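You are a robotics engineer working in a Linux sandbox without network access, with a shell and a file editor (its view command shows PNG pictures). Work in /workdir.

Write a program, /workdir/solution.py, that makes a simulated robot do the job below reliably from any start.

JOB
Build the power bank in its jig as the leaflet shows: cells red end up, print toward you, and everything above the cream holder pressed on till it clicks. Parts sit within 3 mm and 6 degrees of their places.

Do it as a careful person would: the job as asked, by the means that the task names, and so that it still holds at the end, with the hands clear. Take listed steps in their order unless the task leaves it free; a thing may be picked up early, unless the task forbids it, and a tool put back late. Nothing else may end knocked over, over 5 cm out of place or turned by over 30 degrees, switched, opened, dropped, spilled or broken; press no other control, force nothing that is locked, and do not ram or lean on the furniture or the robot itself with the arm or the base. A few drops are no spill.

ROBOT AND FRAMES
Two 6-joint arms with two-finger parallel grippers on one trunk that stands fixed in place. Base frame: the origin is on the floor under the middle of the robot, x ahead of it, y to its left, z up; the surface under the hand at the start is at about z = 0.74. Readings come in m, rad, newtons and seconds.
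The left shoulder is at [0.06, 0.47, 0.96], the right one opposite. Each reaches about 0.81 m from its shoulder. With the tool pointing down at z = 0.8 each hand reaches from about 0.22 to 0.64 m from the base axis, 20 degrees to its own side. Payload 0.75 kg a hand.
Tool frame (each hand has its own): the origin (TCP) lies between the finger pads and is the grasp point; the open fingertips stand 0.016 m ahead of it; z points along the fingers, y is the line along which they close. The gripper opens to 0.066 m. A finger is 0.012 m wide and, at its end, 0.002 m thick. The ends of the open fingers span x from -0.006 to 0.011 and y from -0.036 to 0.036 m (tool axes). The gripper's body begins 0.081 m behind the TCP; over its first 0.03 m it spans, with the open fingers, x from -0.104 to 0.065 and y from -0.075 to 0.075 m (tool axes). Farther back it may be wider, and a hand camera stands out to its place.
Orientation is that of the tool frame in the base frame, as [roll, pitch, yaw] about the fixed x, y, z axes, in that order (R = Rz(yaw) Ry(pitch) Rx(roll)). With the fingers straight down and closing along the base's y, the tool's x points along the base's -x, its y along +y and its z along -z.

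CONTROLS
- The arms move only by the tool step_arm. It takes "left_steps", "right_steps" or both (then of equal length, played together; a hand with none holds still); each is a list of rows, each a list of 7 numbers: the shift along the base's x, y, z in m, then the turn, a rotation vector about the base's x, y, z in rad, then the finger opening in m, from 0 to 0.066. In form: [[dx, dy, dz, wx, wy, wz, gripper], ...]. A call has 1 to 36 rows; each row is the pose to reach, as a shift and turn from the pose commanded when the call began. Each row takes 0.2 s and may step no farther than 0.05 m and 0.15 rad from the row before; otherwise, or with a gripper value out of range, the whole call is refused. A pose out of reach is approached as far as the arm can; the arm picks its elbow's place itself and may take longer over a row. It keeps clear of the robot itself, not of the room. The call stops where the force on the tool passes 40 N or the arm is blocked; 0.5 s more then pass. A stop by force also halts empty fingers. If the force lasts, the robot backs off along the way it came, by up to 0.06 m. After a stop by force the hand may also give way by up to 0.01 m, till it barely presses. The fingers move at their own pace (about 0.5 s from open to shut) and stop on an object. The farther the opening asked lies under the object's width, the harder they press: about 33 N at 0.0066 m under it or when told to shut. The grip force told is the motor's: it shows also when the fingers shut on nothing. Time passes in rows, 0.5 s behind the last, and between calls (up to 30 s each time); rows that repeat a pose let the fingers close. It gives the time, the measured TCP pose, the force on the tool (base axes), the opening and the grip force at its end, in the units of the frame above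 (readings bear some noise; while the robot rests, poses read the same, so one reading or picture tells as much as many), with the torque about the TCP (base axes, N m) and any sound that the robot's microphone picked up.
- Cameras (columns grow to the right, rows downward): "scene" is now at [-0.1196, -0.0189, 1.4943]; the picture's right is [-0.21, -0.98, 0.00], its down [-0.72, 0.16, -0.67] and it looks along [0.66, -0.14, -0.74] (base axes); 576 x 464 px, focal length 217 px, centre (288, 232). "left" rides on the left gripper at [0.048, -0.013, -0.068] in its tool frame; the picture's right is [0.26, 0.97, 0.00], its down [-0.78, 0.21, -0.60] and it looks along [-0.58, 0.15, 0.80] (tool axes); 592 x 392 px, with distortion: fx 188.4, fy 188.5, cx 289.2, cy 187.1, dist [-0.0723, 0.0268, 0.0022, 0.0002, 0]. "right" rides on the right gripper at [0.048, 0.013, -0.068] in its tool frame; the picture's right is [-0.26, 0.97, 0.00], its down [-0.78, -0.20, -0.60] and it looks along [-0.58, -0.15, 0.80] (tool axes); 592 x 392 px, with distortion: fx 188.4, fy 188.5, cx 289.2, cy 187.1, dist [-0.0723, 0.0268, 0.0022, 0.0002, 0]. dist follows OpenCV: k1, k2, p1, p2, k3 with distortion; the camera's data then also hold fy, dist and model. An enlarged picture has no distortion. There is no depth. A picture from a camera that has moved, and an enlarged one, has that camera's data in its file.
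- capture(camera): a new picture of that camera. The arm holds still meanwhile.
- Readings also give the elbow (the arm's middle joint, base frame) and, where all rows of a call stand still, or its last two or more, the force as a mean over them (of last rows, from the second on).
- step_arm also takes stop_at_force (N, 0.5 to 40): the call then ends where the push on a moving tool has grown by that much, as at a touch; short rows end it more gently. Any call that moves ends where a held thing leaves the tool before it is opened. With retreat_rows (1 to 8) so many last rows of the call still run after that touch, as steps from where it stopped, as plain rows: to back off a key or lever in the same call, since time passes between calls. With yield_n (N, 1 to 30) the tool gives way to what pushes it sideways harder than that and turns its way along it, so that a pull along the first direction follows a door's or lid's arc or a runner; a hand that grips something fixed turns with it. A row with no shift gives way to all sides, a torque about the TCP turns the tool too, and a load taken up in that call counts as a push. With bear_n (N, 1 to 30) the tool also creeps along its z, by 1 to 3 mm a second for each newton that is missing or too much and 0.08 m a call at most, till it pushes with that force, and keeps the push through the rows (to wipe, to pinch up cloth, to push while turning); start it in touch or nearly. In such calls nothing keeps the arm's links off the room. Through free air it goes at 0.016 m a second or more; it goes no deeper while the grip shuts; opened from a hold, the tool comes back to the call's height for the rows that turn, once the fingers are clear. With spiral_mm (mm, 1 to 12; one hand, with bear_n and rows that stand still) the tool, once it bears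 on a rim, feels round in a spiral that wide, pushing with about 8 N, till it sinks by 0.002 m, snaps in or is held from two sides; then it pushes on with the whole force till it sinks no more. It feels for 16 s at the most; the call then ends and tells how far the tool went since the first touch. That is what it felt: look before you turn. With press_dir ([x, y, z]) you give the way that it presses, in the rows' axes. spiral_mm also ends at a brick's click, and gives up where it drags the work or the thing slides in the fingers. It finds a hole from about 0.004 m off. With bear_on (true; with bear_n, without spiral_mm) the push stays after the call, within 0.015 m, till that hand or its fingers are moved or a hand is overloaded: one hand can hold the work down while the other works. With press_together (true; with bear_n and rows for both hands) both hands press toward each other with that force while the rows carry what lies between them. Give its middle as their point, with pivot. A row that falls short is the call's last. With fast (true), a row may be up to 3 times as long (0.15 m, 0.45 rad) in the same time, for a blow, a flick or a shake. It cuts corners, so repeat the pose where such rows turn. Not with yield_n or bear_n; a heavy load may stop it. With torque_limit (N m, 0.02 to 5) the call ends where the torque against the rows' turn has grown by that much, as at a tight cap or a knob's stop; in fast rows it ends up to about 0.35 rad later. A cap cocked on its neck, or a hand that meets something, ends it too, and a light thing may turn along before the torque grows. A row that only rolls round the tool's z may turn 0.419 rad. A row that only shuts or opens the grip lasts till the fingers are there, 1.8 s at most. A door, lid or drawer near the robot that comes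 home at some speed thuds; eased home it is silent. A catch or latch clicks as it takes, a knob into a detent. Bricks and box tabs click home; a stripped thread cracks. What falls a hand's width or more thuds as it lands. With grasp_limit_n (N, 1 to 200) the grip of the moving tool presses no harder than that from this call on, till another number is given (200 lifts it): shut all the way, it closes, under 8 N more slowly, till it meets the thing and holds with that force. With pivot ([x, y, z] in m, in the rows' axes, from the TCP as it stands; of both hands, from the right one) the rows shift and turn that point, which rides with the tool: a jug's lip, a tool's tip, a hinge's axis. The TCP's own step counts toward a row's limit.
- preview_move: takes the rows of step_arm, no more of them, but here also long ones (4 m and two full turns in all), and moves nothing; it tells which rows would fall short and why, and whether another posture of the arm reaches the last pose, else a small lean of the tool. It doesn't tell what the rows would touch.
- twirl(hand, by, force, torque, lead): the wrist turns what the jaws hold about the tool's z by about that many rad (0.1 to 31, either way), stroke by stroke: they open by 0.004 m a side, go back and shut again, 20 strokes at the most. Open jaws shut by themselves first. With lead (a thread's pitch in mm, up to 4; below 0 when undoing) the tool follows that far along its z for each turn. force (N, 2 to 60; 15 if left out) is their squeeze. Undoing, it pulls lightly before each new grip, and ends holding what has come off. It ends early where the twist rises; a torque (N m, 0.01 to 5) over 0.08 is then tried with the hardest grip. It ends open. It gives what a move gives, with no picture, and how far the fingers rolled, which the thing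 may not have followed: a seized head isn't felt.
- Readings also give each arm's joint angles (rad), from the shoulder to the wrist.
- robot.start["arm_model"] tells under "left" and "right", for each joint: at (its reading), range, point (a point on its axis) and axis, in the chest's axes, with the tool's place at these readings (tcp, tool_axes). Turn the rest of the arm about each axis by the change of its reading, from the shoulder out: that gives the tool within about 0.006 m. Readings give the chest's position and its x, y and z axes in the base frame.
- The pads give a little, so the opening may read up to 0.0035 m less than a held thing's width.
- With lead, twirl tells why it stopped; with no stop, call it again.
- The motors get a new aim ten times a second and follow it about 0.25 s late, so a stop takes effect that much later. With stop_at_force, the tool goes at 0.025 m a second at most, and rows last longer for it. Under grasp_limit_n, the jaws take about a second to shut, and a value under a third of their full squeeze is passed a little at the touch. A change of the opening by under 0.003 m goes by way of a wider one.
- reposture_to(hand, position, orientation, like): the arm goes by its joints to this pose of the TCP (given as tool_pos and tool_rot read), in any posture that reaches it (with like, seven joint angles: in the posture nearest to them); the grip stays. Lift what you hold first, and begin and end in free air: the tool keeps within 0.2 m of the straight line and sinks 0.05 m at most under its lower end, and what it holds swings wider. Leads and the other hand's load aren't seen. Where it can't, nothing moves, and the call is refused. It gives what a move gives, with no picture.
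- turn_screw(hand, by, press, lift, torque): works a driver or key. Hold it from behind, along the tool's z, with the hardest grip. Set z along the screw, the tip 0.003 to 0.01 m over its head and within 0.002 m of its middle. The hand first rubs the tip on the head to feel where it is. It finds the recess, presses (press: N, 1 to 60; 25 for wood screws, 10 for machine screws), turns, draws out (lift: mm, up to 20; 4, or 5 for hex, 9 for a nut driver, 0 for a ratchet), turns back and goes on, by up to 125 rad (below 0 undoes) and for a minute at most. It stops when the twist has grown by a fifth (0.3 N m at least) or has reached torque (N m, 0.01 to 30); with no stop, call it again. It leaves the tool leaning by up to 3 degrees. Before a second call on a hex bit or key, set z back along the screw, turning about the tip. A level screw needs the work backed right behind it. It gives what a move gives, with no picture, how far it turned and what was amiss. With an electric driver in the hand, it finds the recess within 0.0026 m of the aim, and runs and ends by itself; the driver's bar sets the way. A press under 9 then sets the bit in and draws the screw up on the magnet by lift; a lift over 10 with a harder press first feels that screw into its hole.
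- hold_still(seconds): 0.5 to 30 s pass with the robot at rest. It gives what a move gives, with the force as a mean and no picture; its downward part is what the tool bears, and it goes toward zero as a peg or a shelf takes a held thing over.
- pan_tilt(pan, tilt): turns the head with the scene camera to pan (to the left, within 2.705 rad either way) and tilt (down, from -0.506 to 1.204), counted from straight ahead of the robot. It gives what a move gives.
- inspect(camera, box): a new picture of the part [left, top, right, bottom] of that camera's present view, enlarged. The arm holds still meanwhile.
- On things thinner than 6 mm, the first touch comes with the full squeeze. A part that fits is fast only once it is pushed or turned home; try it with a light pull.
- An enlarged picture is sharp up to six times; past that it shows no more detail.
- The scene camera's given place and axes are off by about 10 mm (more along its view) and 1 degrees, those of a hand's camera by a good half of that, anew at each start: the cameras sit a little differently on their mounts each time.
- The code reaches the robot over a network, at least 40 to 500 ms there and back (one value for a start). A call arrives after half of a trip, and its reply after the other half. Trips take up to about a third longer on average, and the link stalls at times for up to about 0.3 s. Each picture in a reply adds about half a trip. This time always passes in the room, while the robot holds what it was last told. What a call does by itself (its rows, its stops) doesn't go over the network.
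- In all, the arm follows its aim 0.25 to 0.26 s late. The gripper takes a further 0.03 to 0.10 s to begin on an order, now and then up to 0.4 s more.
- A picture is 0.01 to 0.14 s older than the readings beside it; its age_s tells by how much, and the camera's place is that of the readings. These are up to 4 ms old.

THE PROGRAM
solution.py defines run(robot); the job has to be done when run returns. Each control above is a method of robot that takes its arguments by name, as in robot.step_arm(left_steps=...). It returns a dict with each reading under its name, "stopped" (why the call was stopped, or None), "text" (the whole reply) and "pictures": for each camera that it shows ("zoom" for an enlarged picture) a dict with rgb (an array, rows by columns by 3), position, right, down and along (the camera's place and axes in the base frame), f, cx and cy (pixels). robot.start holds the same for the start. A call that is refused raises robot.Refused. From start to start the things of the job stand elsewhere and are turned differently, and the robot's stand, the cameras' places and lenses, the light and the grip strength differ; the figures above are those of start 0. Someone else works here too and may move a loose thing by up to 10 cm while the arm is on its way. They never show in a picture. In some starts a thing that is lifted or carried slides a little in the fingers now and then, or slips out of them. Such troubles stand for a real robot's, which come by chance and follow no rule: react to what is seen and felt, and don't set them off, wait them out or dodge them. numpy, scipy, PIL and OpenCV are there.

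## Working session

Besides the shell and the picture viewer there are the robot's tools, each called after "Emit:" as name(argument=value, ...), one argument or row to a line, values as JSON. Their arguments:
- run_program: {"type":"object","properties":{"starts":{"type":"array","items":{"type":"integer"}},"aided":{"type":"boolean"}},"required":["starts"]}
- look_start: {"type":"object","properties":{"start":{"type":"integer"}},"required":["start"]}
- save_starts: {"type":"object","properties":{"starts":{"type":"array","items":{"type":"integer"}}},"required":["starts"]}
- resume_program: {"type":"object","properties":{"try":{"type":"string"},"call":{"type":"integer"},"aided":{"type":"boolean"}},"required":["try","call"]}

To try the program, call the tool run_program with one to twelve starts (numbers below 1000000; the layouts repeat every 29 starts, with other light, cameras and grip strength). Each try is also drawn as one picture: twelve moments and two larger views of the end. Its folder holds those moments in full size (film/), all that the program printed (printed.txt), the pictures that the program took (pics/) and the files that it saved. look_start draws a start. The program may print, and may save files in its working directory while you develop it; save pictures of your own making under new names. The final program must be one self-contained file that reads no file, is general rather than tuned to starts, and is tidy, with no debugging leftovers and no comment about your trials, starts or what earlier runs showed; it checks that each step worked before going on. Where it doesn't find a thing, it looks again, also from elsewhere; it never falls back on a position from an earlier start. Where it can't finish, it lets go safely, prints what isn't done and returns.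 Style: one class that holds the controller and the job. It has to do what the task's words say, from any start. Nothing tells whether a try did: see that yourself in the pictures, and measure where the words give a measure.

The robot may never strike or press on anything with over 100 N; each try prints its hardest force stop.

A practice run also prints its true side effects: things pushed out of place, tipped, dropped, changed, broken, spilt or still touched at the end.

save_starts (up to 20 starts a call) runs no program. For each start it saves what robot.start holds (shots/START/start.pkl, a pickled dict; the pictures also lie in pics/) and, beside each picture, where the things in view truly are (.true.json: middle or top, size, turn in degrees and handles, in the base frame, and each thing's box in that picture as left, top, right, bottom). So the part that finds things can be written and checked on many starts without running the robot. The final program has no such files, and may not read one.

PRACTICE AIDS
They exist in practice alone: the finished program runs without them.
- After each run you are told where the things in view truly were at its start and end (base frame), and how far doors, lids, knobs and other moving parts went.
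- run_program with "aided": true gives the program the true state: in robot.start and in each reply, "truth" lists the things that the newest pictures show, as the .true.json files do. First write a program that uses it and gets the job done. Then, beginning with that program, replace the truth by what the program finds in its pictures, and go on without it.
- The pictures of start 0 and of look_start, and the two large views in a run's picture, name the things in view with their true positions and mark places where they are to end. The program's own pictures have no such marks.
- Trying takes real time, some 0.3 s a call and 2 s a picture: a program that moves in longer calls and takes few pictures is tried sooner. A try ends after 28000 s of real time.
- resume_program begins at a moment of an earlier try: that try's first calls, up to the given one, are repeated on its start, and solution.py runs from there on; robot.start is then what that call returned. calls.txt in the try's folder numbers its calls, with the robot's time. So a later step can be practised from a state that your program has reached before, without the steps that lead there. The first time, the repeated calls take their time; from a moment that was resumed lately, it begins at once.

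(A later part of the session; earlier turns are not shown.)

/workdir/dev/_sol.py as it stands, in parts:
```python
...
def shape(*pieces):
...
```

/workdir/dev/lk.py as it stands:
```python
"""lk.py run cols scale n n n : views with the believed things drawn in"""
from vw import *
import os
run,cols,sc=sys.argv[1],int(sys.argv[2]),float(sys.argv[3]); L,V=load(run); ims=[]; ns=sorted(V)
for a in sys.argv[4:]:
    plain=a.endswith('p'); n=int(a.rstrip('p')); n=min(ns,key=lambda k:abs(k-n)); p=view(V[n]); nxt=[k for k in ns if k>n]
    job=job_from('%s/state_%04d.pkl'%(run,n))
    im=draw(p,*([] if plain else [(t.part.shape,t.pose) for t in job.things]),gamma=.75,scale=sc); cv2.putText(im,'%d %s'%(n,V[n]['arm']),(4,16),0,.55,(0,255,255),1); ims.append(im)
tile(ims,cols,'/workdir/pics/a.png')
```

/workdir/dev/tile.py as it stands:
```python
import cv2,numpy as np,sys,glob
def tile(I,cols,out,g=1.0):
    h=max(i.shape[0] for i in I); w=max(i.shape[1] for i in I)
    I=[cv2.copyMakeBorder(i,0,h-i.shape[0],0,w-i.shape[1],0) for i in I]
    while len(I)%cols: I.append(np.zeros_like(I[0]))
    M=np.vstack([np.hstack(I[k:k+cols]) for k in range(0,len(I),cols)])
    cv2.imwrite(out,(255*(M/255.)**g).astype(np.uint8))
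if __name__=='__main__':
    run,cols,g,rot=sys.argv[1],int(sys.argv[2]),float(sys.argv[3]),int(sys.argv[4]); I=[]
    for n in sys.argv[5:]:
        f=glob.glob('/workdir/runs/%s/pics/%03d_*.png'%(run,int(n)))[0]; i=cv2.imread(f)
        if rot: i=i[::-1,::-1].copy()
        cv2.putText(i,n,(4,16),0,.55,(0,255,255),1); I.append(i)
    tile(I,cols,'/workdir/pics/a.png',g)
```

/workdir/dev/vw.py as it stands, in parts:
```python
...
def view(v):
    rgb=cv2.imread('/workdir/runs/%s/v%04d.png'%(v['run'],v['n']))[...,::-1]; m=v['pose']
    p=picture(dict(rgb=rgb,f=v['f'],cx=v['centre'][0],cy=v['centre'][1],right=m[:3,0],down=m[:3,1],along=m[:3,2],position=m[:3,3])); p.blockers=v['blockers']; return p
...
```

```bash
cd /workdir; grep -v '^$' runs/032_start6/log.txt | sed -n '/== holder/,$p' | cut -c1-150 | grep -v "stack \|  thing" | head -230
```

```text
== holder [ 0.  0. 56.] call 46 real 62
     scene slate 0.58 [ 415. -141.   10.] 0.00 
     scene slate 0.50 [113.  44.  10.] 0.99 shell
     scene slate 0.34 [173.  85.  10.] 1.00 shell
     scene cream 0.38 [-320.  -13.   10.] 1.40 holder
     scene teal 0.44 [-189.  -57.   10.] 1.58 cell
     scene teal 0.41 [-313. -162.   10.] 1.43 cell
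     scene teal 0.41 [-314.  -95.   10.] 1.48 cell
     scene teal 0.40 [-353.   82.   10.] 1.46 cell
     scene teal 0.40 [-262.  -94.   10.] 1.46 cell
     scene teal 0.40 [-260. -162.   10.] 1.46 cell
     scene teal 0.34 [-444.  -37.   10.] 1.39 cell
     scene teal 0.24 [-192. -297.   10.] 1.19 cell
     scene red 0.22 [  38. -122.   10.] 1.40 rail
     scene red 0.16 [-91.  -8.  10.] 1.53 rail
     scene green 0.24 [ -97. -256.   10.] 1.00 board
     scene green 0.11 [-196. -290.   10.] 0.00 
     scene green 0.08 [-156. -248.   10.] 0.91 board
     scene black 0.56 [ 421. -139.   10.] 1.36 lid
     scene orange 0.91 [ 111. -327.   10.] 1.71 button
     scene white 0.90 [  39. -211.   10.] 1.65 plug
     scene white 0.75 [292.  50.  10.] 1.38 plug
     scene white 0.70 [ 281. -128.   10.] 1.39 plug
     scene white 0.54 [ 164. -113.   10.] 1.19 display
     scene white 0.27 [165. -91.  10.] 1.00 display
     scene white 0.26 [ 399. -167.   10.] 0.65 display
     scene white 0.22 [283.  32.  10.] 1.36 plug
   doubt plug 1.65 [  37. -212.   -1.] plug 1.65
   doubt plug 1.39 [ 280. -132.   -2.] plug 1.45
   doubt plug 1.38 [288.  44.  -1.] plug 1.56
   doubt cell 1.19 [-195. -294.  -10.] cell 1.24
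   doubt display 1.19 [ 165. -106.    1.] display 1.50
   doubt shell 1.00 [122.  17.  -3.] shell 0.96
   doubt board 1.00 [ -98. -249.   -9.] board 1.20
   examined holder 1.75 [ 1.6 -5.   4.6 -2.  -4.3 -2.3] tilt 0
  chart [0.6 6.4]
  pick 6.8 left [-0.  -0.  12.5] 0.039799999999999995
   73 far 0.90/398 [ 0.4 -2.1  1.5] [-2. -3.  2.] sd [0.1 0.1 0.3] [5. 4. 1.]
   75 near 0.89/383 [ 0.1 -0.3 -0.2] [ 0.  1. -1.] sd [0.1 0.1 0.2] [4. 3. 1.]
   76 at  [-1.  -0.3  0.2] [-2.  2. -5.] 
   opening 39.1 for 39.8
   79 in hand 0.86/353 [-0.3  0.5 -0.1] [-2. -3. -2.] sd [0.1 0.1 0.2] [5. 3. 1.]
  move left rest 6.3
   83 down  [-0.2  0.4 -0.9] [0. 1. 1.] 
  pick 3.1 right [ 0.    -0.707 12.793] 0.039799999999999995
   90 far 0.94/364 [ 2.8  1.4 -0.2] [-2.  4.  0.] sd [0.1 0.1 0.3] [4. 4. 2.]
   92 near 0.93/352 [-0.1 -0.4  0.1] [-1. -0. -0.] sd [0.1 0.1 0.2] [3. 3. 2.]
   94 at  [-0.9  0.2 -0.1] [ 1.  3. -2.] 
   opening 38.8 for 39.8
   97 in hand 0.88/305 [-2.1  0.1  1. ] [ -7. -45.  -7.] sd [0.1 0.1 0.3] [4. 4. 2.]
  move right seat 0.9
   lowest 0.0 [16.8 16.8 16.8 16.8 16.8 16.8 16.8 16.8 16.8]
REFUSED reposture_to it found no way there; nothing moved
   peck 0 [0. 0.] 1.1 [-1.5  0.7 17. ] [-0.2  0.3  6.6] [ 2. -2.  2.] [-8.6, -9.1, 1.5]
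   sunk [ 2.  -0.2  3.5] [8. 4. 0.] [-2.2, -1.6, 3.3]
   seated 0.96 [ 0.   0.6  0.7 -0.1 -2.4  1.3]
== board [ 0.  0. 66.] call 111 real 153
   examined board 1.13 [ -0.    0.2  -0.2 -11.3   0.6   4.5] tilt 1
  chart [0.9 5.4]
  pick 8.7 right [ 3.518 -0.    15.568] 0.007
   123 far 0.84/283 [1.  0.2 0.5] [25. -3.  7.] sd [0.1 0.2 0.7] [8. 6. 2.]
   125 near 0.75/362 [-0.1  0.1  0. ] [-3. -0. -0.] sd [0.1 0.1 0.5] [7. 5. 2.]
   128 at  [ 0.9 -0.4  0.7] [-1. -1.  0.] 
   opening 6.3 for 7.0
   131 in hand 0.73/216 [0.9 0.1 0.2] [-20.   6. -12.] sd [0.1 0.2 0.5] [9. 6. 2.]
  move right pass 8.4
REFUSED reposture_to it found no way there; nothing moved
REFUSED reposture_to it found no way there; nothing moved
   137 in hand 0.77/221 [-0.1  0.2  0.1] [-7.  3.  4.] sd [0.4 0.2 0.2] [4. 5. 8.]
   140 far 0.78/97 [-0.2 -0.  -1.1] [ 6. 22.  0.] sd [0.6 0.1 0.3] [ 4.  7. 10.]
   142 near 0.83/97 [-0.1 -0.1 -0.8] [-1. -6. -5.] sd [0.4 0.1 0.3] [3. 5. 7.]
   144 at  [-0.7 -0.6  0.5] [-4. -5.  2.] 
   opening 25.6 for 27.0
   148 in hand 0.83/105 [-0.2  0.4  0. ] [-7.  9. -3.] sd [0.4 0.1 0.3] [3. 5. 8.]
  move left pass 4.5
   154 in hand 0.74/106 [-0.2  0.7  1. ] [  9. -19.   1.] sd [0.4 0.3 0.1] [3. 9. 6.]
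   157 far 0.87/386 [-1.1  0.9  1.4] [  4. -27.  21.] sd [0.6 0.1 0.3] [3. 9. 5.]
   159 near 0.86/354 [ 0.1  0.1 -0.1] [-1. -1.  1.] sd [0.4 0.1 0.2] [2. 7. 4.]
   163 at  [ 0.6  1.6 -0.5] [-2.  4.  4.] 
   opening 53.4 for 54.4
   167 in hand 0.83/308 [0.3 0.4 0.1] [-0.  3. -0.] sd [0.5 0.1 0.2] [2. 7. 5.]
  move right seat 0.9
   lowest 0.0 [ 7.8  8.2  8.6  8.9  9.3  9.7 10.1 10.4 10.8]
   peck 0 [0. 0.] 1.0 [-1.8  0.7 12.1] [ 0.9 -0.6  2.2] [-21.  -3.   2.] [10.0, 10.6, -3.9]
   sunk [ 1.3 -0.5  0.9] [3. 1. 3.] [1.3, 0.6, 3.4]
   seated 0.78 [-0.4  0.4  1.4 10.9  2.5 28.3]
   press tilt 33 roll 0 touch [-1.4  1.1 -0.6]
  SOUND 189 heard snap
    F 3 [-0.9  1.4 -2. ] [-7.8, -7.0, 4.2]
   seated 0.78 [0.1 0.4 0.5 3.9 1.7 3.4]
== display [24.  0. 75.] call 192 real 249
   examined display 1.49 [ 0.1  0.1 -0.2 -0.9  2.   1.3] tilt 0
   blues [ 0.51 -0.05]
  chart [11.  14.6]
  pick 12.4 right [-0.     3.536 14.036] 0.02
   201 far 0.92/113 [ 0.7  0.4 -0.4] [-1. -6.  2.] sd [0.4 0.2 0.9] [16. 10.  7.]
   203 near 0.95/113 [-0.1 -0.1 -0. ] [-1.  0. -0.] sd [0.3 0.2 0.7] [13.  7.  5.]
   205 at  [-0.6  0.1  0.3] [ 1.  2. -3.] 
   opening 18.4 for 20.0
   208 in hand 0.94/94 [-0.  -0.2  0. ] [4. 4. 0.] sd [0.2 0.3 0.7] [20. 10.  6.]
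  move right seat 10.6
   lowest 0.003 [-1.7 -1.3 -0.9 -0.6 -0.6 -0.6 -0.5 -0.1  0.3]
REFUSED reposture_to it found no way there; nothing moved
REFUSED reposture_to it found no way there; nothing moved
  SOUND 221 heard snap
   peck 0 [0. 0.] 2.1 [-2.2  1.6  9.7] [ 0.1 -0.3  1.9] [-26. -14.  -2.] [10.1, 9.7, -1.2]
   seated 0.93 [ 0.1 -0.1  0.7 -4.5 -0.1 -1.4]
== shell [0. 0. 4.] call 224 real 290
   examined shell 0.96 [   0.2   -0.7    0.4    5.5   -6.6 3141. ] tilt 0
   contrast 0.011
  chart [0.8 4.1]
  pick 1.9 right [ -1.414 -36.5    77.586] 0.003
   238 far 0.83/149 [-0.3 -1.4  0.1] [ 3. -0. -0.] sd [0.2 0.2 0.3] [2. 3. 2.]
   240 near 0.87/144 [0.  0.  0.1] [-1.  0.  1.] sd [0.2 0.2 0.2] [2. 2. 1.]
   242 at  [ 0.2 -0.6 -0.8] [-3. -3.  0.] 
   opening 2.3 for 3.0
   245 in hand 0.86/120 [1.2 0.5 1.2] [-0.  4. -7.] sd [0.2 0.2 0.2] [3. 2. 2.]
  move right seat 1.6
   lowest 0.0 [4.9 4.9 5.3 6.3 6.6 6.6 6.6 7.4 8.4]
REFUSED reposture_to it found no way there; nothing moved
REFUSED reposture_to it found no way there; nothing moved
   peck 0 [0. 0.] 2.2 [-1.3 -1.7 64.7] [-1.5 -1.5 50. ] [-3.  0. -2.] [5.0, 1.2, 1.3]
   sunk [-0.3 -1.3 32.4] [ 3.  1. -3.] [0.6, -0.2, 1.9]
   peck 0 [0. 0.] 0.5 [-2.1  0.2 23.3] [0.  0.3 9.6] [-0.  3. -0.] [0.2, -1.1, 1.0]
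   sunk [0.2 0.9 1.4] [2. 6. 1.] [1.0, 0.4, 2.8]
   seated 0.88 [-0.4 -0.3  0.9 -0.6  8.7  3.6]
  SOUND 272 heard snap
   press tilt 25 roll 0 touch [-0.5 -0.1 -0.6]
   seated 0.57 [ -0.3  -0.5  -2.1 -17.5   2.2 -11.1]
== lid [ 0.  0. 87.] call 275 real 350
   examined lid 1.59 [ 1.8  3.2 -2.2  6.7  2.5 -0.6] tilt 5
  chart [0.8 6.8]
  pick 3.7 right [-0.    19.907 15.293] 0.055
   284 far 0.82/224 [ 0.9  0.1 -0.9] [-12. -10.  -3.] sd [0.1 0.1 0.3] [6. 5. 2.]
   286 near 0.77/214 [-0.3  0.  -0.1] [8. 5. 0.] sd [0.1 0.1 0.3] [6. 4. 2.]
   288 at  [0.4 0.5 0.4] [ 3. -7.  7.] 
   opening 54.9 for 55.0
   291 in hand 0.77/184 [ 0.2 -0.1  0.2] [ 12. -10.   6.] sd [0.1 0.1 0.2] [5. 4. 2.]
  move right seat 3.2
   lowest 0.0 [ 7.9  8.3  8.6  9.   9.4  9.8 10.1 10.5 10.9]
REFUSED reposture_to it found no way there; nothing moved
   peck 0 [0. 0.] 1.0 [-2.2  0.4 10. ] [ 1.4 -1.5  2.2] [-6. -9.  0.] [13.3, 12.0, -1.5]
   sunk [ 1.5 -1.4  1.7] [ 6. -3. -2.] [14.5, 12.1, -1.9]
   seated 0.76 [  0.1  -0.1   1.5 -19.2   2.7  -5.7]
   press tilt 33 roll 0 touch [-1.5  1.6  0.6]
    F 3 [-1.   0.6  0.6] [-5.2, -4.8, 7.0]
    F 6 [-1.   0.9  0.2] [6.6, 6.0, 10.9]
    F 9 [-0.7  0.7  0.1] [2.4, 2.6, 12.3]
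    F 12 [-0.1  0.  -0. ] [-2.3, -1.3, 14.7]
  SOUND 317 heard snap
   seated 0.73 [-0.2 -0.1  2.1 -7.1 -0.9 -3.6]
== button [42.  0. 82.] call 318 real 399
   examined button 1.71 [ -0.4   0.4  -1.1 -31.5  24.2 -38.2] tilt 0
  chart [6.  9.3]
  pick 6.6 right [-0.5   -0.866  8.268] 0.01
   327 far 0.89/18 [ 0.5 -0.4 -0.2] [-4.  3. -0.] sd [0.2 0.3 1.7] [13. 15. 40.]
   329 near 0.91/17 [-0.1  0.   0.2] [-0.  2. -0.] sd [0.2 0.2 1.3] [10. 12. 40.]
   330 at  [ 0.6 -0.6  0.1] [-5. -1. -5.] 
   opening 9.0 for 10.0
   333 in hand 0.88/14 [ 0.5 -0.1 -0.6] [-13.  -1.  -1.] sd [0.6 0.7 1.1] [55. 45. 35.]
  move right rest 9.4
   336 down  [-1.7 -0.6 -1.3] [1. 6. 0.] 
  pick 6.2 right [-0.5   -0.866  8.268] 0.01
   341 far 0.89/18 [-0.2 -0.7 -0.3] [-21.   5.  -0.] sd [0.2 0.3 1.8] [18. 16. 40.]
   343 near 0.89/17 [-0.   0.3 -0.2] [ 3.  2. -0.] sd [0.2 0.2 1.4] [14. 13. 40.]
   347 at  [-0.8  0.5  0.2] [4. 4. 1.] 
   opening 8.4 for 10.0
   350 in hand 0.87/11 [ 0.3 -0.1 -0.2] [-5. -2.  0.] sd [0.7 0.7 1.1] [52. 52. 36.]
  move right seat 4.0
   lowest 0.006 [-1.7 -1.2 -1.5 -1.4 -0.7  0.3  1.3  2.3  3.3]
   peck 0 [0. 0.] 0.4 [-1.7 -0.2 17.6] [0.5 0.3 5.4] [-20. -16.  -4.] [13.7, 8.4, -0.9]
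   seated 0.93 [ 0.   0.2  4.2 -4.2  5.2  0. ]
   press tilt 33 roll 0 touch [-0.2 -0.2 -0.1]
    F 3 [ 0.5 -1.3 -1.2] [-9.1, -5.5, 7.2]
  SOUND 367 heard snap
    F 6 [ 0.5 -0.7 -1.9] [-6.6, -4.0, 9.1]
   seated 0.82 [-0.1  0.1  1.5  2.6 -0.6  0.3]
== plug [-37.   0.  84.] call 370 real 454
   examined plug 1.56 [  0.   -0.2   0.3   6.1 -13.6 -13.5] tilt 2
  chart [3.9 8.6]
  pick 11.7 right [ 0.   0.  15.5] 0.016
   379 far 0.92/57 [-0.  -0.6  1.8] [-42.  -5.   8.] sd [0.4 0.2 1.1] [8. 5. 9.]
   381 near 0.88/58 [-0.1 -0.1 -0.3] [ 1. -2.  0.] sd [0.3 0.2 0.8] [7. 5. 7.]
   385 at  [ 0.8 -0.3 -0.9] [-4. -1. -0.] 
   opening 14.9 for 16.0
   388 in hand 0.75/55 [ 0.  -0.  -0.7] [ -5. -19.   5.] sd [0.3 0.2 0.8] [ 9.  6. 10.]
  move right pass 11.7
REFUSED reposture_to it found no way there; nothing moved
   393 in hand 0.73/55 [-0.1  0.   0.4] [19.  2.  7.] sd [0.6 0.5 0.1] [9. 6. 8.]
   396 far 0.80/95 [-2.8 -0.2 -1.1] [  2. -10.  42.] sd [1.2 0.3 0.4] [10. 18. 10.]
   398 near 0.79/65 [-0.6  0.5  0.1] [2. 5. 2.] sd [1.  0.2 0.3] [ 8. 17.  9.]
   401 at  [ 0.1 -0.5 -0.4] [ 1. -3. -2.] 
   opening 3.3 for 4.7
   405 in hand 0.66/50 [0.7 0.2 0.1] [  1. -42.   2.] sd [1.1 0.2 0.4] [18. 14. 12.]
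  move left pass 7.8
   411 in hand 0.65/54 [ 0.6  0.4 -1. ] [-21. -10.   6.] sd [0.5 1.1 0.2] [17. 14. 11.]
   415 far 0.80/54 [ 2.2 -2.   1.4] [ 10. -13.  20.] sd [0.6 0.9 0.7] [16. 14. 11.]
   417 near 0.77/54 [ 0.1 -0.5 -0.1] [1. 1. 0.] sd [0.4 0.7 0.5] [12. 12.  9.]
   422 at  [-0.1  0.4 -0.1] [-3. -4.  2.] 
   opening 14.8 for 16.0
   426 in hand 0.83/50 [0.  0.1 0.5] [ 6. 23.  8.] sd [0.5 0.8 0.3] [11. 10. 11.]
  move right seat 5.7
   lowest 0.0 [0.5 1.  1.5 2.  2.5 3.  3.5 4.  4.5]
REFUSED reposture_to it found no way there; nothing moved
   peck 0 [0. 0.] 0.6 [-1.7 -0.1  8.2] [ 2.  -0.5  5.9] [-15. -10.   3.] [9.2, 10.9, -1.0]
   peck 1 [0.  0.2] 0.4 [-1.7  0.2 10.6] [1.8 0.2 5.5] [-18. -11.  -1.] [10.2, 11.7, -3.2]
   peck 2 [0.  0.8] 1.6 [-2.7  1.4  7.8] [ 1.6 -0.   5.1] [-18. -16.  -4.] [11.5, 12.7, -1.9]
   peck 3 [ 0.  -0.8] 1.7 [-1.2  0.4 10.8] [ 1.8 -1.2  4.6] [-15. -16.  -2.] [8.0, 10.6, 0.0]
   peck 4 [-0.5 -1. ] 0.8 [-2.1 -0.7  7.9] [ 1.3 -0.2  5. ] [-19. -17.   3.] [8.5, 10.1, -1.5]
   peck 5 [0.  1.2] 0.8 [-1.4  0.9 11. ] [ 1.6 -0.8  4.5] [-23. -18.  -4.] [9.0, 10.8, -1.0]
   peck 6 [0.5 1.2] 1.4 [-2.   0.6  7.7] [ 2.3 -0.5  4.2] [-25.  -9.  -1.] [11.0, 11.9, -2.6]
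   peck 7 [0.5 1.2] 0.8 [-1.3  1.8  9. ] [1.3 0.7 2.7] [-21. -11.  -2.] [10.2, 12.2, -2.5]
   peck 8 [ 0.  -1.2] 0.8 [-1.9 -0.6 10. ] [1.5 0.3 2.9] [-24. -14.   1.] [9.9, 11.2, -2.5]
   peck 9 [ 0.  -1.5] 0.8 [-2.2 -2.   9.9] [ 1.7 -3.1  5.2] [-16. -17.  -1.] [8.9, 10.2, -1.9]
   peck 10 [ 0.  -1.2] 0.7 [-2.3 -1.5  9.6] [ 1.7 -1.3  4.8] [-17. -14.   0.] [9.6, 10.8, -1.2]
   peck 11 [0.5 1.8] 0.8 [-0.8  1.7 11.3] [ 1.9 -0.2  3.3] [-19. -15.   2.] [9.8, 11.3, -2.5]
Snag: the plug does not enter its seat.
   506 down  [-0.8 -0.9 -0.2] [-4.  2.  1.] 
   examined plug 1.65 [ -5.2   0.2  -1.2 115.3 -41.3 -32.4] tilt 84
  chart [3.9 8.6]
  pick 6.2 right [ 0.    -1.777 21.2  ] 0.016
   519 far 0.87/63 [ 0.3 -0.5  1.1] [-40.  17.  10.] sd [0.5 0.3 0.9] [13. 12.  6.]
   521 near 0.89/62 [ 0.1  0.  -0.4] [-1. -1. -2.] sd [0.4 0.3 0.6] [9. 9. 5.]
   523 at  [0.4 0.3 0.9] [ 1. -2. -2.] 
   opening 14.6 for 16.0
   526 in hand 0.75/52 [-0.8  1.8 -0.9] [-13.   1. -67.] sd [0.6 0.3 0.6] [17. 13.  9.]
  move right seat 3.3
   lowest 0.0005 [0.2 0.7 1.1 1.1 1.2 1.7 2.2 2.7 3.2]
   peck 0 [0. 0.] 0.7 [-2.2 -0.2 11. ] [ 1.1 -1.3  4.2] [ -8. -22.  -2.] [-0.3, 0.8, 7.7]
   peck 1 [0. 0.] 2.9 [-2.2 -2.3  8.3] [2.3 1.2 6.1] [ -9. -17.   2.] [-1.0, -0.5, 6.9]
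```

View /workdir/runs/032_start6/film.png

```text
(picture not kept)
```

```bash
cd /workdir; grep -v '^$' runs/032_start6/log.txt | sed -n '/== shell/,$p' | cut -c1-150 | grep "stack \|  thing\|==\|SOUND" | head -60;  grep -v '^$' runs/032_start6/log.txt | tail -32 | cut -c1-150; cd dev; ./py lk.py 032_start6 3 1 265p 274 276p 317p 432 452 453 650p 453p
```

```text
== shell [0. 0. 4.] call 224 real 290
   253 stack right 0.55/332 [ 0.6 -0.4 -0.5] [-0.  1.  0.] sd [0.4 0.4 0.8] [4. 4. 4.]
   253   thing 0.75/120 [-0.6 -2.8 -0.4] [-31.   9.   6.] sd [0.3 0.4 0.6] [5. 5. 5.]
   260 stack right 0.60/367 [ 0.9 -0.1  0.3] [ 0. -1. -0.] sd [0.4 0.4 0.7] [4. 4. 4.]
   260   thing 0.85/96 [-0.1  0.3  0.4] [ 9. -1. -0.] sd [0.4 0.4 0.5] [6. 6. 5.]
   266 stack right 0.74/501 [0.1 0.2 0.2] [-2. -3.  4.] sd [0.4 0.3 0.5] [3. 3. 3.]
   266   thing 0.88/99 [-0.4 -0.3  0.2] [-1.  9.  4.] sd [0.4 0.4 0.5] [5. 7. 4.]
  SOUND 272 heard snap
   275 stack right 0.66/400 [-1.3  0.6  0.8] [-1. -0. -0.] sd [0.3 0.5 0.3] [4. 3. 4.]
   275   thing 0.57/235 [-0.3 -0.5 -2.1] [-18.   2. -11.] sd [0.3 0.4 0.4] [5. 4. 5.]
== lid [ 0.  0. 87.] call 275 real 350
   298 stack right 0.00/0 [0. 0. 0.] [0. 0. 0.] sd [1.3 1.3 1.2] [5. 5. 5.]
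   298   thing 0.69/183 [-0. -0. -0.] [-5. -5. -3.] sd [0.7 0.7 0.7] [7. 6. 5.]
   304 stack right 0.00/0 [0. 0. 0.] [0. 0. 0.] sd [1.3 1.3 1.2] [5. 5. 5.]
   304   thing 0.76/212 [ 0.1 -0.1  0.7] [-19.   3.  -6.] sd [0.6 0.6 1.1] [8. 6. 5.]
  SOUND 317 heard snap
   318 stack right 0.64/71 [-0.4  1.1  0. ] [-2.  3. -2.] sd [0.3 0.3 0.6] [2. 4. 4.]
   318   thing 0.73/267 [-0.2 -0.1  2.1] [-7. -1. -4.] sd [0.2 0.3 0.6] [6. 5. 5.]
== button [42.  0. 82.] call 318 real 399
   354 stack right 0.86/78 [ 0.4 -0.1  1.3] [1. 0. 1.] sd [0.4 0.5 0.3] [5. 4. 2.]
   354   thing 0.82/12 [-0.1 -0.5  0.2] [ 0. -0. -0.] sd [0.3 0.3 0.7] [15. 15. 15.]
   359 stack right 0.82/114 [0.1 0.2 0.4] [-0. -0.  0.] sd [0.4 0.5 0.3] [5. 4. 2.]
   359   thing 0.93/14 [0.  0.2 1.5] [-4.  5.  0.] sd [0.4 0.4 1.9] [26. 26. 30.]
  SOUND 367 heard snap
   370 stack right 0.72/177 [-0.8  0.8  1. ] [-0.  3.  1.] sd [0.2 0.6 0.3] [5. 2. 2.]
   370   thing 0.82/18 [-0.1  0.1  1.5] [ 3. -1.  0.] sd [0.4 0.6 0.6] [28. 26. 30.]
== plug [-37.   0.  84.] call 370 real 454
   431 stack right 0.71/58 [0.3 0.4 1.3] [-0.  1. -2.] sd [0.3 0.5 0.3] [5. 4. 2.]
   431   thing 0.86/49 [ 0.2 -1.2 -1.2] [11. -8. -4.] sd [0.2 0.3 0.6] [7. 8. 9.]
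   437 stack right 0.72/55 [ 0.  -0.3  0.8] [ 1. -1.  0.] sd [0.4 0.5 0.3] [5. 4. 2.]
   437   thing 0.87/37 [ 0.3 -0.2 -0.1] [-1.  1.  0.] sd [0.3 0.3 0.6] [12. 13.  9.]
   450 stack right 0.67/44 [-0.5  0.4 -0.5] [-0.  1. -5.] sd [0.4 0.5 0.3] [5. 5. 3.]
   450   thing 0.84/51 [-0.2 -0.4  0. ] [-20.   8.  -1.] sd [0.2 0.3 0.6] [ 8. 12.  9.]
   451 stack left 0.61/167 [-0.2  0.1  0.3] [ 0.  0. -3.] sd [0.6 0.3 0.3] [3. 4. 3.]
   451   thing 0.53/46 [-0.1  0.7 -1.1] [-14.  -3.  -2.] sd [0.2 0.1 0.2] [ 7. 11.  8.]
   466 stack right 0.76/54 [-0.4 -0.1  0.6] [ 1.  2. -2.] sd [0.4 0.5 0.3] [5. 4. 3.]
   466   thing 0.84/36 [-0.4 -0.3  0.1] [1. 0. 2.] sd [0.3 0.4 0.6] [14. 13. 10.]
   467 stack left 0.66/125 [-0.   0.1  0.7] [-1. -1.  1.] sd [0.5 0.3 0.2] [3. 3. 2.]
   467   thing 0.66/28 [ 0.1  0.5 -0.5] [-1. -8. -9.] sd [0.3 0.2 0.2] [13. 12.  8.]
   484 stack right 0.69/46 [-0.4 -1.  -0.5] [ 1. -1.  3.] sd [0.4 0.5 0.4] [5. 4. 3.]
   484   thing 0.78/52 [-0.3  0.1  0.1] [10.  0.  7.] sd [0.2 0.3 0.6] [ 8. 11. 10.]
   485 stack left 0.64/153 [-0.6 -0.6 -0.5] [-2. -1.  2.] sd [0.5 0.3 0.2] [3. 3. 2.]
   485   thing 0.66/45 [ 0.  -0.5  0.6] [-7. -1. -1.] sd [0.2 0.1 0.2] [ 6. 11.  8.]
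   530 stack right 0.81/24 [0.  0.1 0.2] [-0. -2.  1.] sd [0.4 0.5 0.3] [4. 4. 4.]
   530   thing 0.86/52 [-0.3 -0.2 -0.3] [1. 8. 8.] sd [0.2 0.4 0.5] [ 8. 10. 11.]
   535 stack right 0.87/28 [-0.1 -0.1  1.3] [ 0.  4. -3.] sd [0.3 0.6 0.4] [5. 4. 3.]
   535   thing 0.92/38 [0.3 0.2 0.3] [ 4. -1.  3.] sd [0.3 0.5 0.5] [12. 12. 11.]
   550 stack right 0.29/40 [-3.6 -0.2  0.7] [ 0. -0.  0.] sd [0.5 0.7 0.7] [5. 4. 4.]
   550   thing 0.67/52 [-0.   0.1  0.1] [ 5.  1. -3.] sd [0.7 0.7 0.7] [13. 11. 11.]
   551 stack left 0.25/157 [-0.8  1.1 -2.2] [-2.  2. -8.] sd [0.9 0.4 0.4] [4. 5. 3.]
   551   thing 0.33/43 [-0.1  0.4 -0. ] [-1. -1. -1.] sd [0.7 0.7 0.6] [12. 11. 11.]
   568 stack right 0.46/32 [0.5 1.5 1.7] [ 0. -2.  2.] sd [0.5 0.6 0.6] [5. 5. 5.]
   568   thing 0.84/46 [-0.2  0.1  0.4] [ 3.  1. -4.] sd [0.3 0.5 0.6] [13. 10. 11.]
   569 stack left 0.52/122 [1.6 1.8 5.3] [ 6. -0. -3.] sd [0.8 0.3 0.3] [2. 5. 2.]
   569   thing 0.24/30 [-0.3  1.4 -1.3] [12. -4. -3.] sd [0.3 0.2 0.3] [12. 10. 11.]
   588 stack right 0.64/23 [-2.3  0.9  1. ] [ 0. -1.  1.] sd [0.5 0.6 0.4] [5. 5. 4.]
   588   thing 0.78/33 [-0.1  0.1  0.4] [ 3.  3. -4.] sd [0.3 0.5 0.6] [14. 13. 12.]
   589 stack left 0.35/150 [0.5 1.7 0.2] [2. 2. 1.] sd [0.8 0.3 0.4] [3. 4. 3.]
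   589   thing 0.39/37 [-0.2  0.7 -0.9] [ 0. -2.  0.] sd [0.3 0.5 0.5] [12. 13. 12.]
   604 stack right 0.32/66 [-0.  -1.6 -1.5] [ 1.  2. -2.] sd [1.2 0.9 0.6] [4. 4. 4.]
   604 stack right 0.32/66 [-0.  -1.6 -1.5] [ 1.  2. -2.] sd [1.2 0.9 0.6] [4. 4. 4.]
   604   thing 0.30/29 [ 0.  -0.2 -1.6] [  8. -15.  13.] sd [0.7 0.7 1.5] [29. 23. 25.]
   seated 0.30 [0.  0.  0.4 0.  0.  0. ]
   607 stack left 0.26/179 [-0.1 -3.1 -1.1] [-1.  1.  1.] sd [0.5 0.5 0.3] [4. 4. 4.]
   607   thing 0.75/30 [-0.4  0.1 -7. ] [ -8. -25.  -4.] sd [0.7 0.6 1.3] [21. 19. 15.]
   seated 0.75 [ -0.4   0.1  -6.6  -8.1 -25.4  -4.4]
   press tilt 41 roll 0 touch [ 0.1  2.2 -0.3]
    F 3 [ 1.6  2.3 -0.4] [-8.6, -6.2, 6.5]
    F 6 [ 1.8  2.  -0.5] [-5.8, -5.8, 9.5]
    F 9 [ 1.8  2.  -0.7] [8.4, 5.6, 14.2]
    F 12 [ 2.3  1.6 -0.6] [11.9, 8.6, 14.9]
   624 stack right 0.39/116 [ 0.  -1.2 -0. ] [ 2.  1. -0.] sd [1.2 0.7 0.3] [4. 4. 4.]
   624   thing 0.33/55 [-0.9 -0.7  2.1] [ 32. -41.   5.] sd [0.6 0.6 1.2] [20. 23. 24.]
   seated 0.33 [0. 0. 0. 0. 0. 0.]
   628 stack left 0.24/237 [-2.  -0.9 -4.7] [-0.  1.  1.] sd [0.9 0.5 0.3] [5. 3. 4.]
   628   thing 0.63/28 [-0.1 -0.5 -5.1] [  9. -18.  38.] sd [0.7 0.6 1.2] [25. 26. 13.]
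   seated 0.63 [ -0.1  -0.5  -5.1   8.8 -18.3  37.6]
   press tilt 41 roll 0 touch [ 0.1  0.7 -1.4]
    F 3 [ 0.8  1.2 -1.7] [-8.8, -7.3, 7.0]
    F 6 [ 1.2  1.6 -2. ] [0.5, -1.1, 9.6]
    F 9 [ 1.3  1.5 -2.1] [9.6, 6.8, 13.6]
    F 12 [ 2.   0.8 -2.3] [11.5, 9.1, 15.4]
    F 15 [ 2.8  0.3 -2.1] [1.0, 0.1, 16.3]
    F 18 [ 3.1 -0.1 -2.1] [-2.2, -2.6, 19.3]
   642 stack right 0.39/111 [ 0.  -1.7 -0.3] [ 1. -1.  1.] sd [1.2 0.7 0.3] [5. 4. 4.]
   642   thing 0.00/0 [0. 0. 0.] [0. 0. 0.] sd [0.7 0.7 3. ] [30. 30. 30.]
   seated 0.00 [0. 0. 0. 0. 0. 0.]
   646 stack left 0.24/175 [ 1.6 -3.1  1.1] [-0. -1.  1.] sd [0.6 0.5 0.3] [4. 4. 4.]
   646   thing 0.00/0 [0. 0. 0.] [0. 0. 0.] sd [0.7 0.7 3. ] [30. 30. 30.]
   seated 0.00 [0. 0. 0. 0. 0. 0.]
Snag: the plug is not in its seat.
calls 650 pics 151 real 866 s cpu 97
```

View /workdir/pics/a.png

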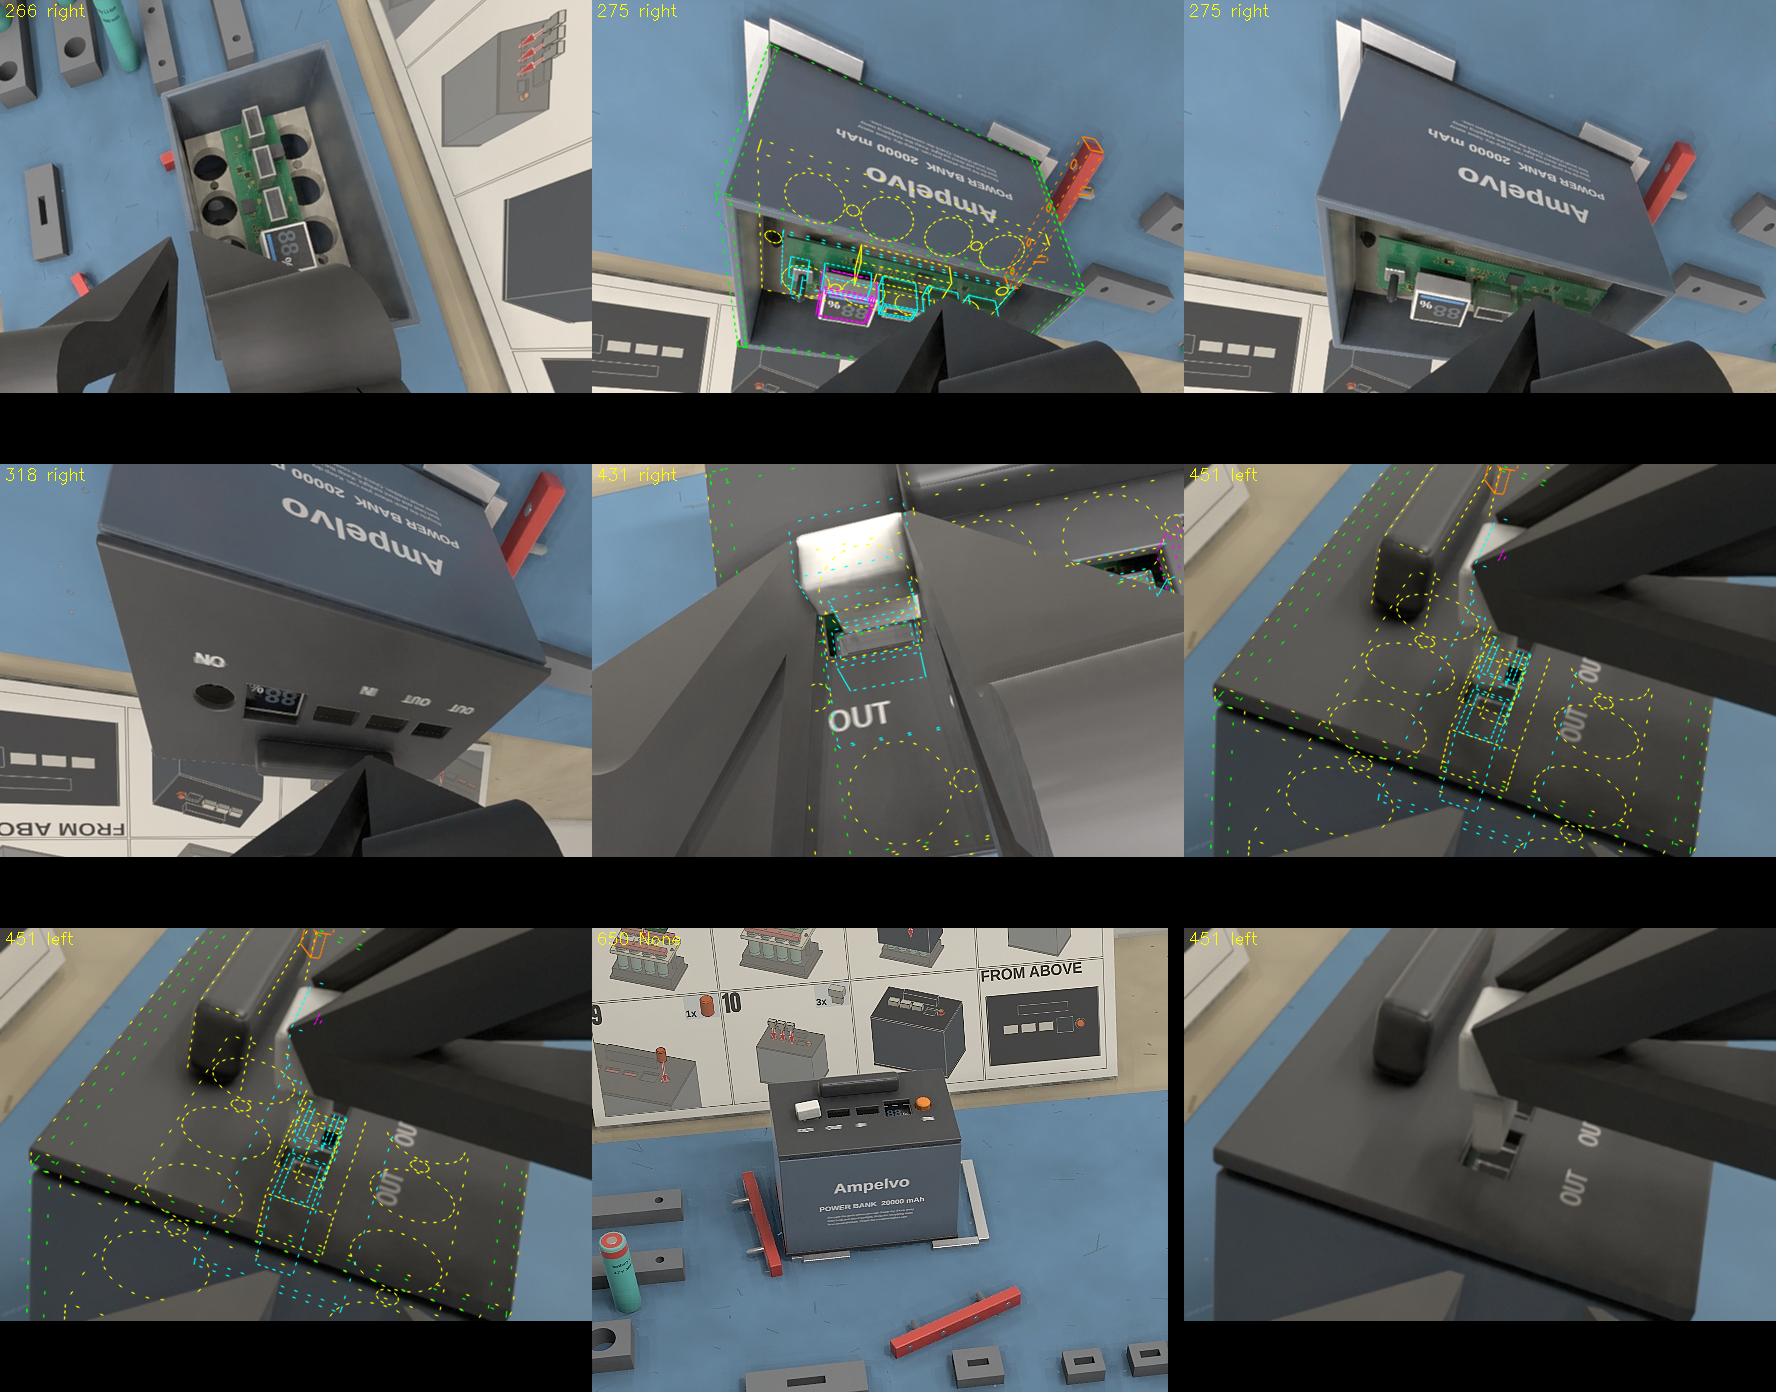

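```bash
cd /workdir; grep -v '^$' runs/032_start6/log.txt | sed -n '/526 in hand/,$p' | grep "peck\|sunk\|SOUND\|STOP" | cut -c1-150; cd dev; ./py lk.py 032_start6 3 1 485p 535p 551p 569p 589p 604p 607p 628p 646p
```

```text
   peck 0 [0. 0.] 0.7 [-2.2 -0.2 11. ] [ 1.1 -1.3  4.2] [ -8. -22.  -2.] [-0.3, 0.8, 7.7]
   peck 1 [0. 0.] 2.9 [-2.2 -2.3  8.3] [2.3 1.2 6.1] [ -9. -17.   2.] [-1.0, -0.5, 6.9]
   peck 2 [0.  0.2] 3.9 [-2.5  3.2  6.8] [2.1 2.6 6.3] [ -9. -14.   1.] [-1.4, 0.3, 7.7]
   peck 3 [0.  0.2] 0.5 [-1.8 -0.1  9.6] [2.5 0.7 7.2] [ -7. -12.  -4.] [-1.3, 0.0, 7.4]
   peck 4 [0.  0.2] 1.0 [-1.3 -0.4  9.8] [ 2.4 -2.1  6.3] [ -7. -16.  -2.] [-1.3, -1.0, 7.5]
   peck 5 [0.  0.2] 2.9 [-1.4  2.4  7. ] [2.7 1.1 6.9] [ -8. -12.  -1.] [-0.6, 0.3, 7.1]
   peck 6 [0.  0.2] 0.8 [-2.2  0.7  9.1] [ 0.8 -1.2  3.9] [-14. -17.  -1.] [2.0, 3.7, 3.3]
   peck 7 [0.  0.5] 2.2 [-2.  -1.2  8.9] [1.6 2.  2.7] [-14. -14.   6.] [1.8, 1.5, 4.0]
   peck 8 [0.  0.8] 3.2 [-1.9  3.3  8.8] [0.9 7.6 3.3] [-16. -16.   4.] [0.0, 0.1, 4.2]
   peck 9 [0.  0.8] 3.6 [-2.6  3.4  7.4] [1.3 3.1 2.6] [-16. -16.  -1.] [1.6, 1.4, 3.3]
   peck 10 [0.  0.8] 3.0 [-1.1  3.   8.6] [0.9 9.  1.9] [-13. -20.  11.] [5.2, 7.4, 3.1]
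   sunk [0.9 8.8 0.9] [  6. -11.  14.] [4.4, 7.6, 2.0]
```

View /workdir/pics/a.png

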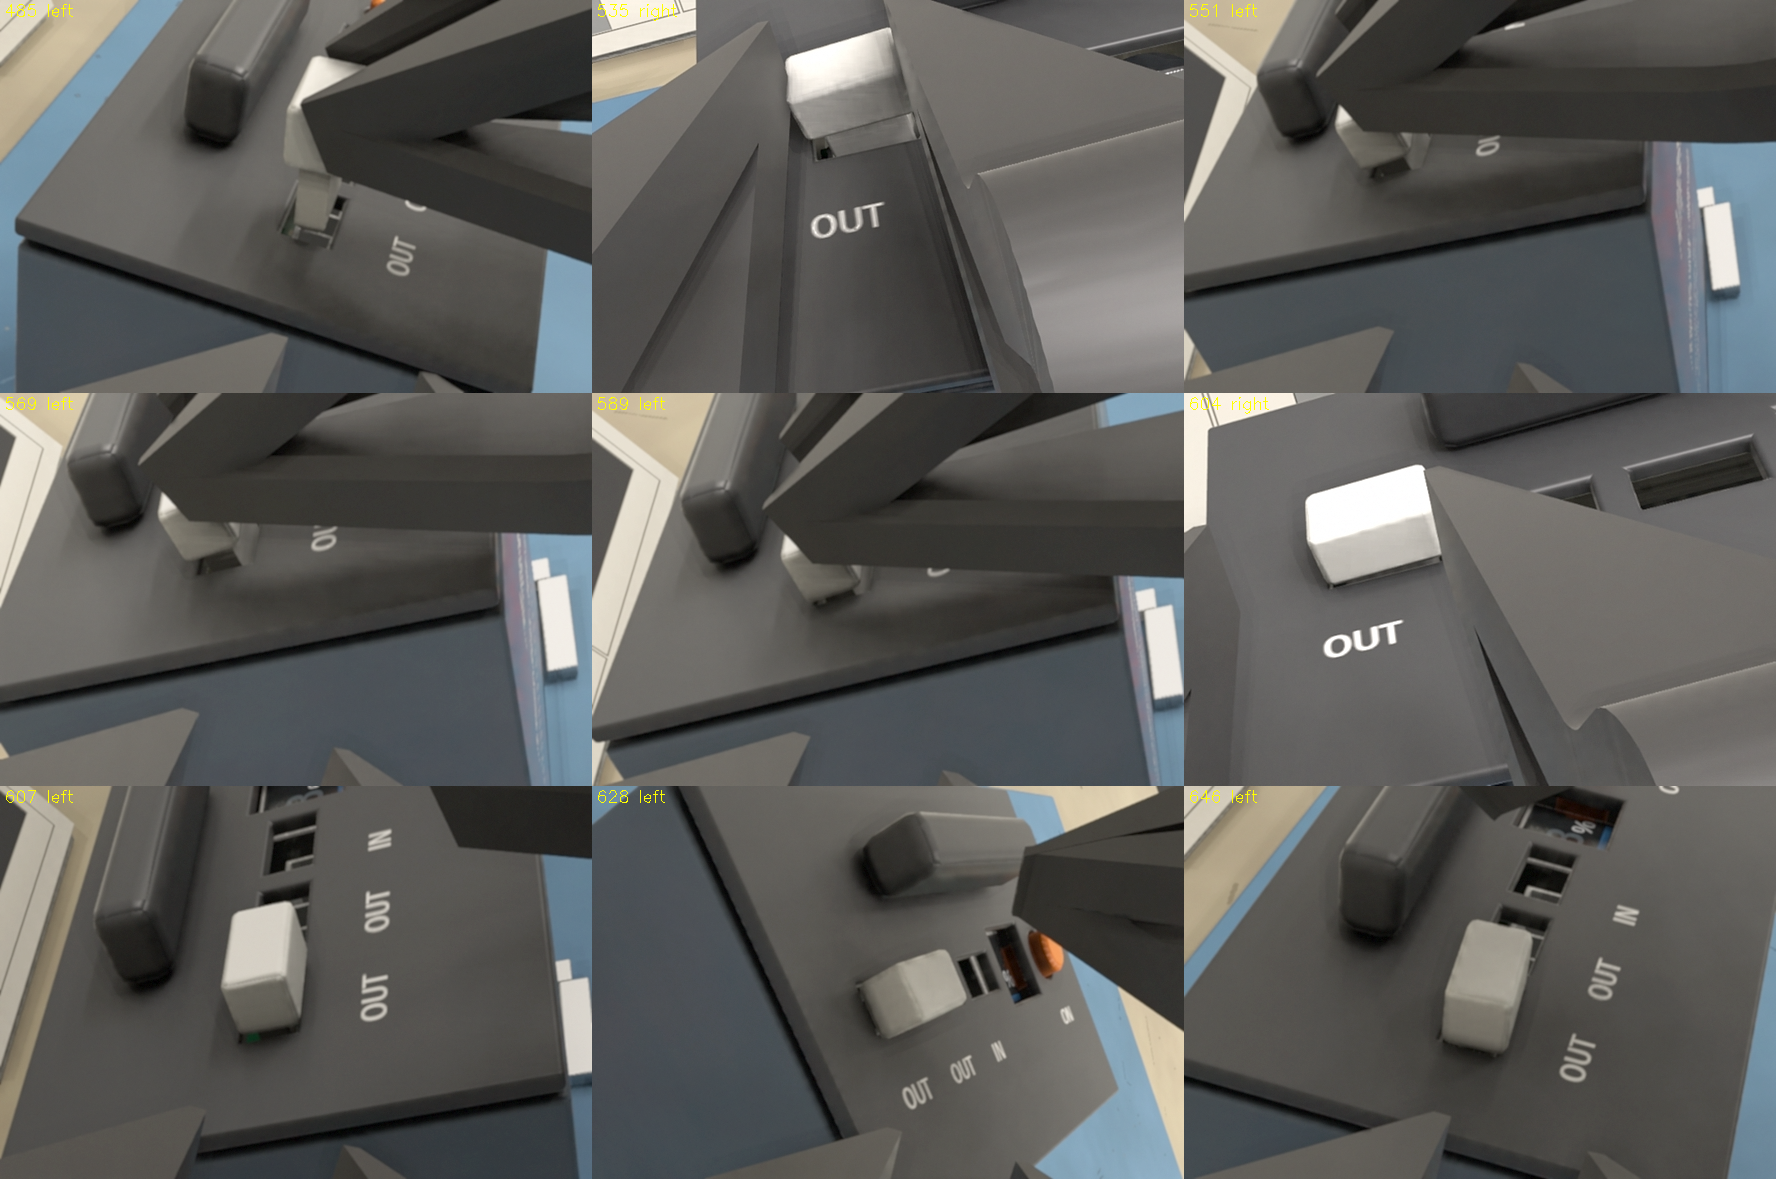

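```bash
cd /workdir/dev; cat > /tmp/z.py <<'E'
import cv2,sys,numpy as np
from tile import tile
ims=[]
for a in sys.argv[3:]:
    run,n,*b=a.split(':'); im=cv2.imread('/workdir/runs/%s/v%04d.png'%(run,int(n)))
    if b:
        x,y,r=map(int,b[0].split(',')); im=im[max(y-r*2//3,0):y+r*2//3,max(x-r,0):x+r]
    s=int(sys.argv[2])/im.shape[1]; im=cv2.resize(im,None,fx=s,fy=s,interpolation=cv2.INTER_CUBIC); im=(255*(im/255.)**.7).astype(np.uint8)
    cv2.putText(im,a,(4,16),0,.5,(0,255,255),1); ims.append(im)
tile(ims,int(sys.argv[1]),'/workdir/pics/a.png')
E
cp /tmp/z.py z.py; R=032_start6; ./py z.py 3 590 $R:607:285,130,130 $R:646:330,130,130 $R:266:260,170,110 $R:159 $R:167 $R:431:265,150,110 $R:405 $R:398 $R:411
```

```text
(no output)
```

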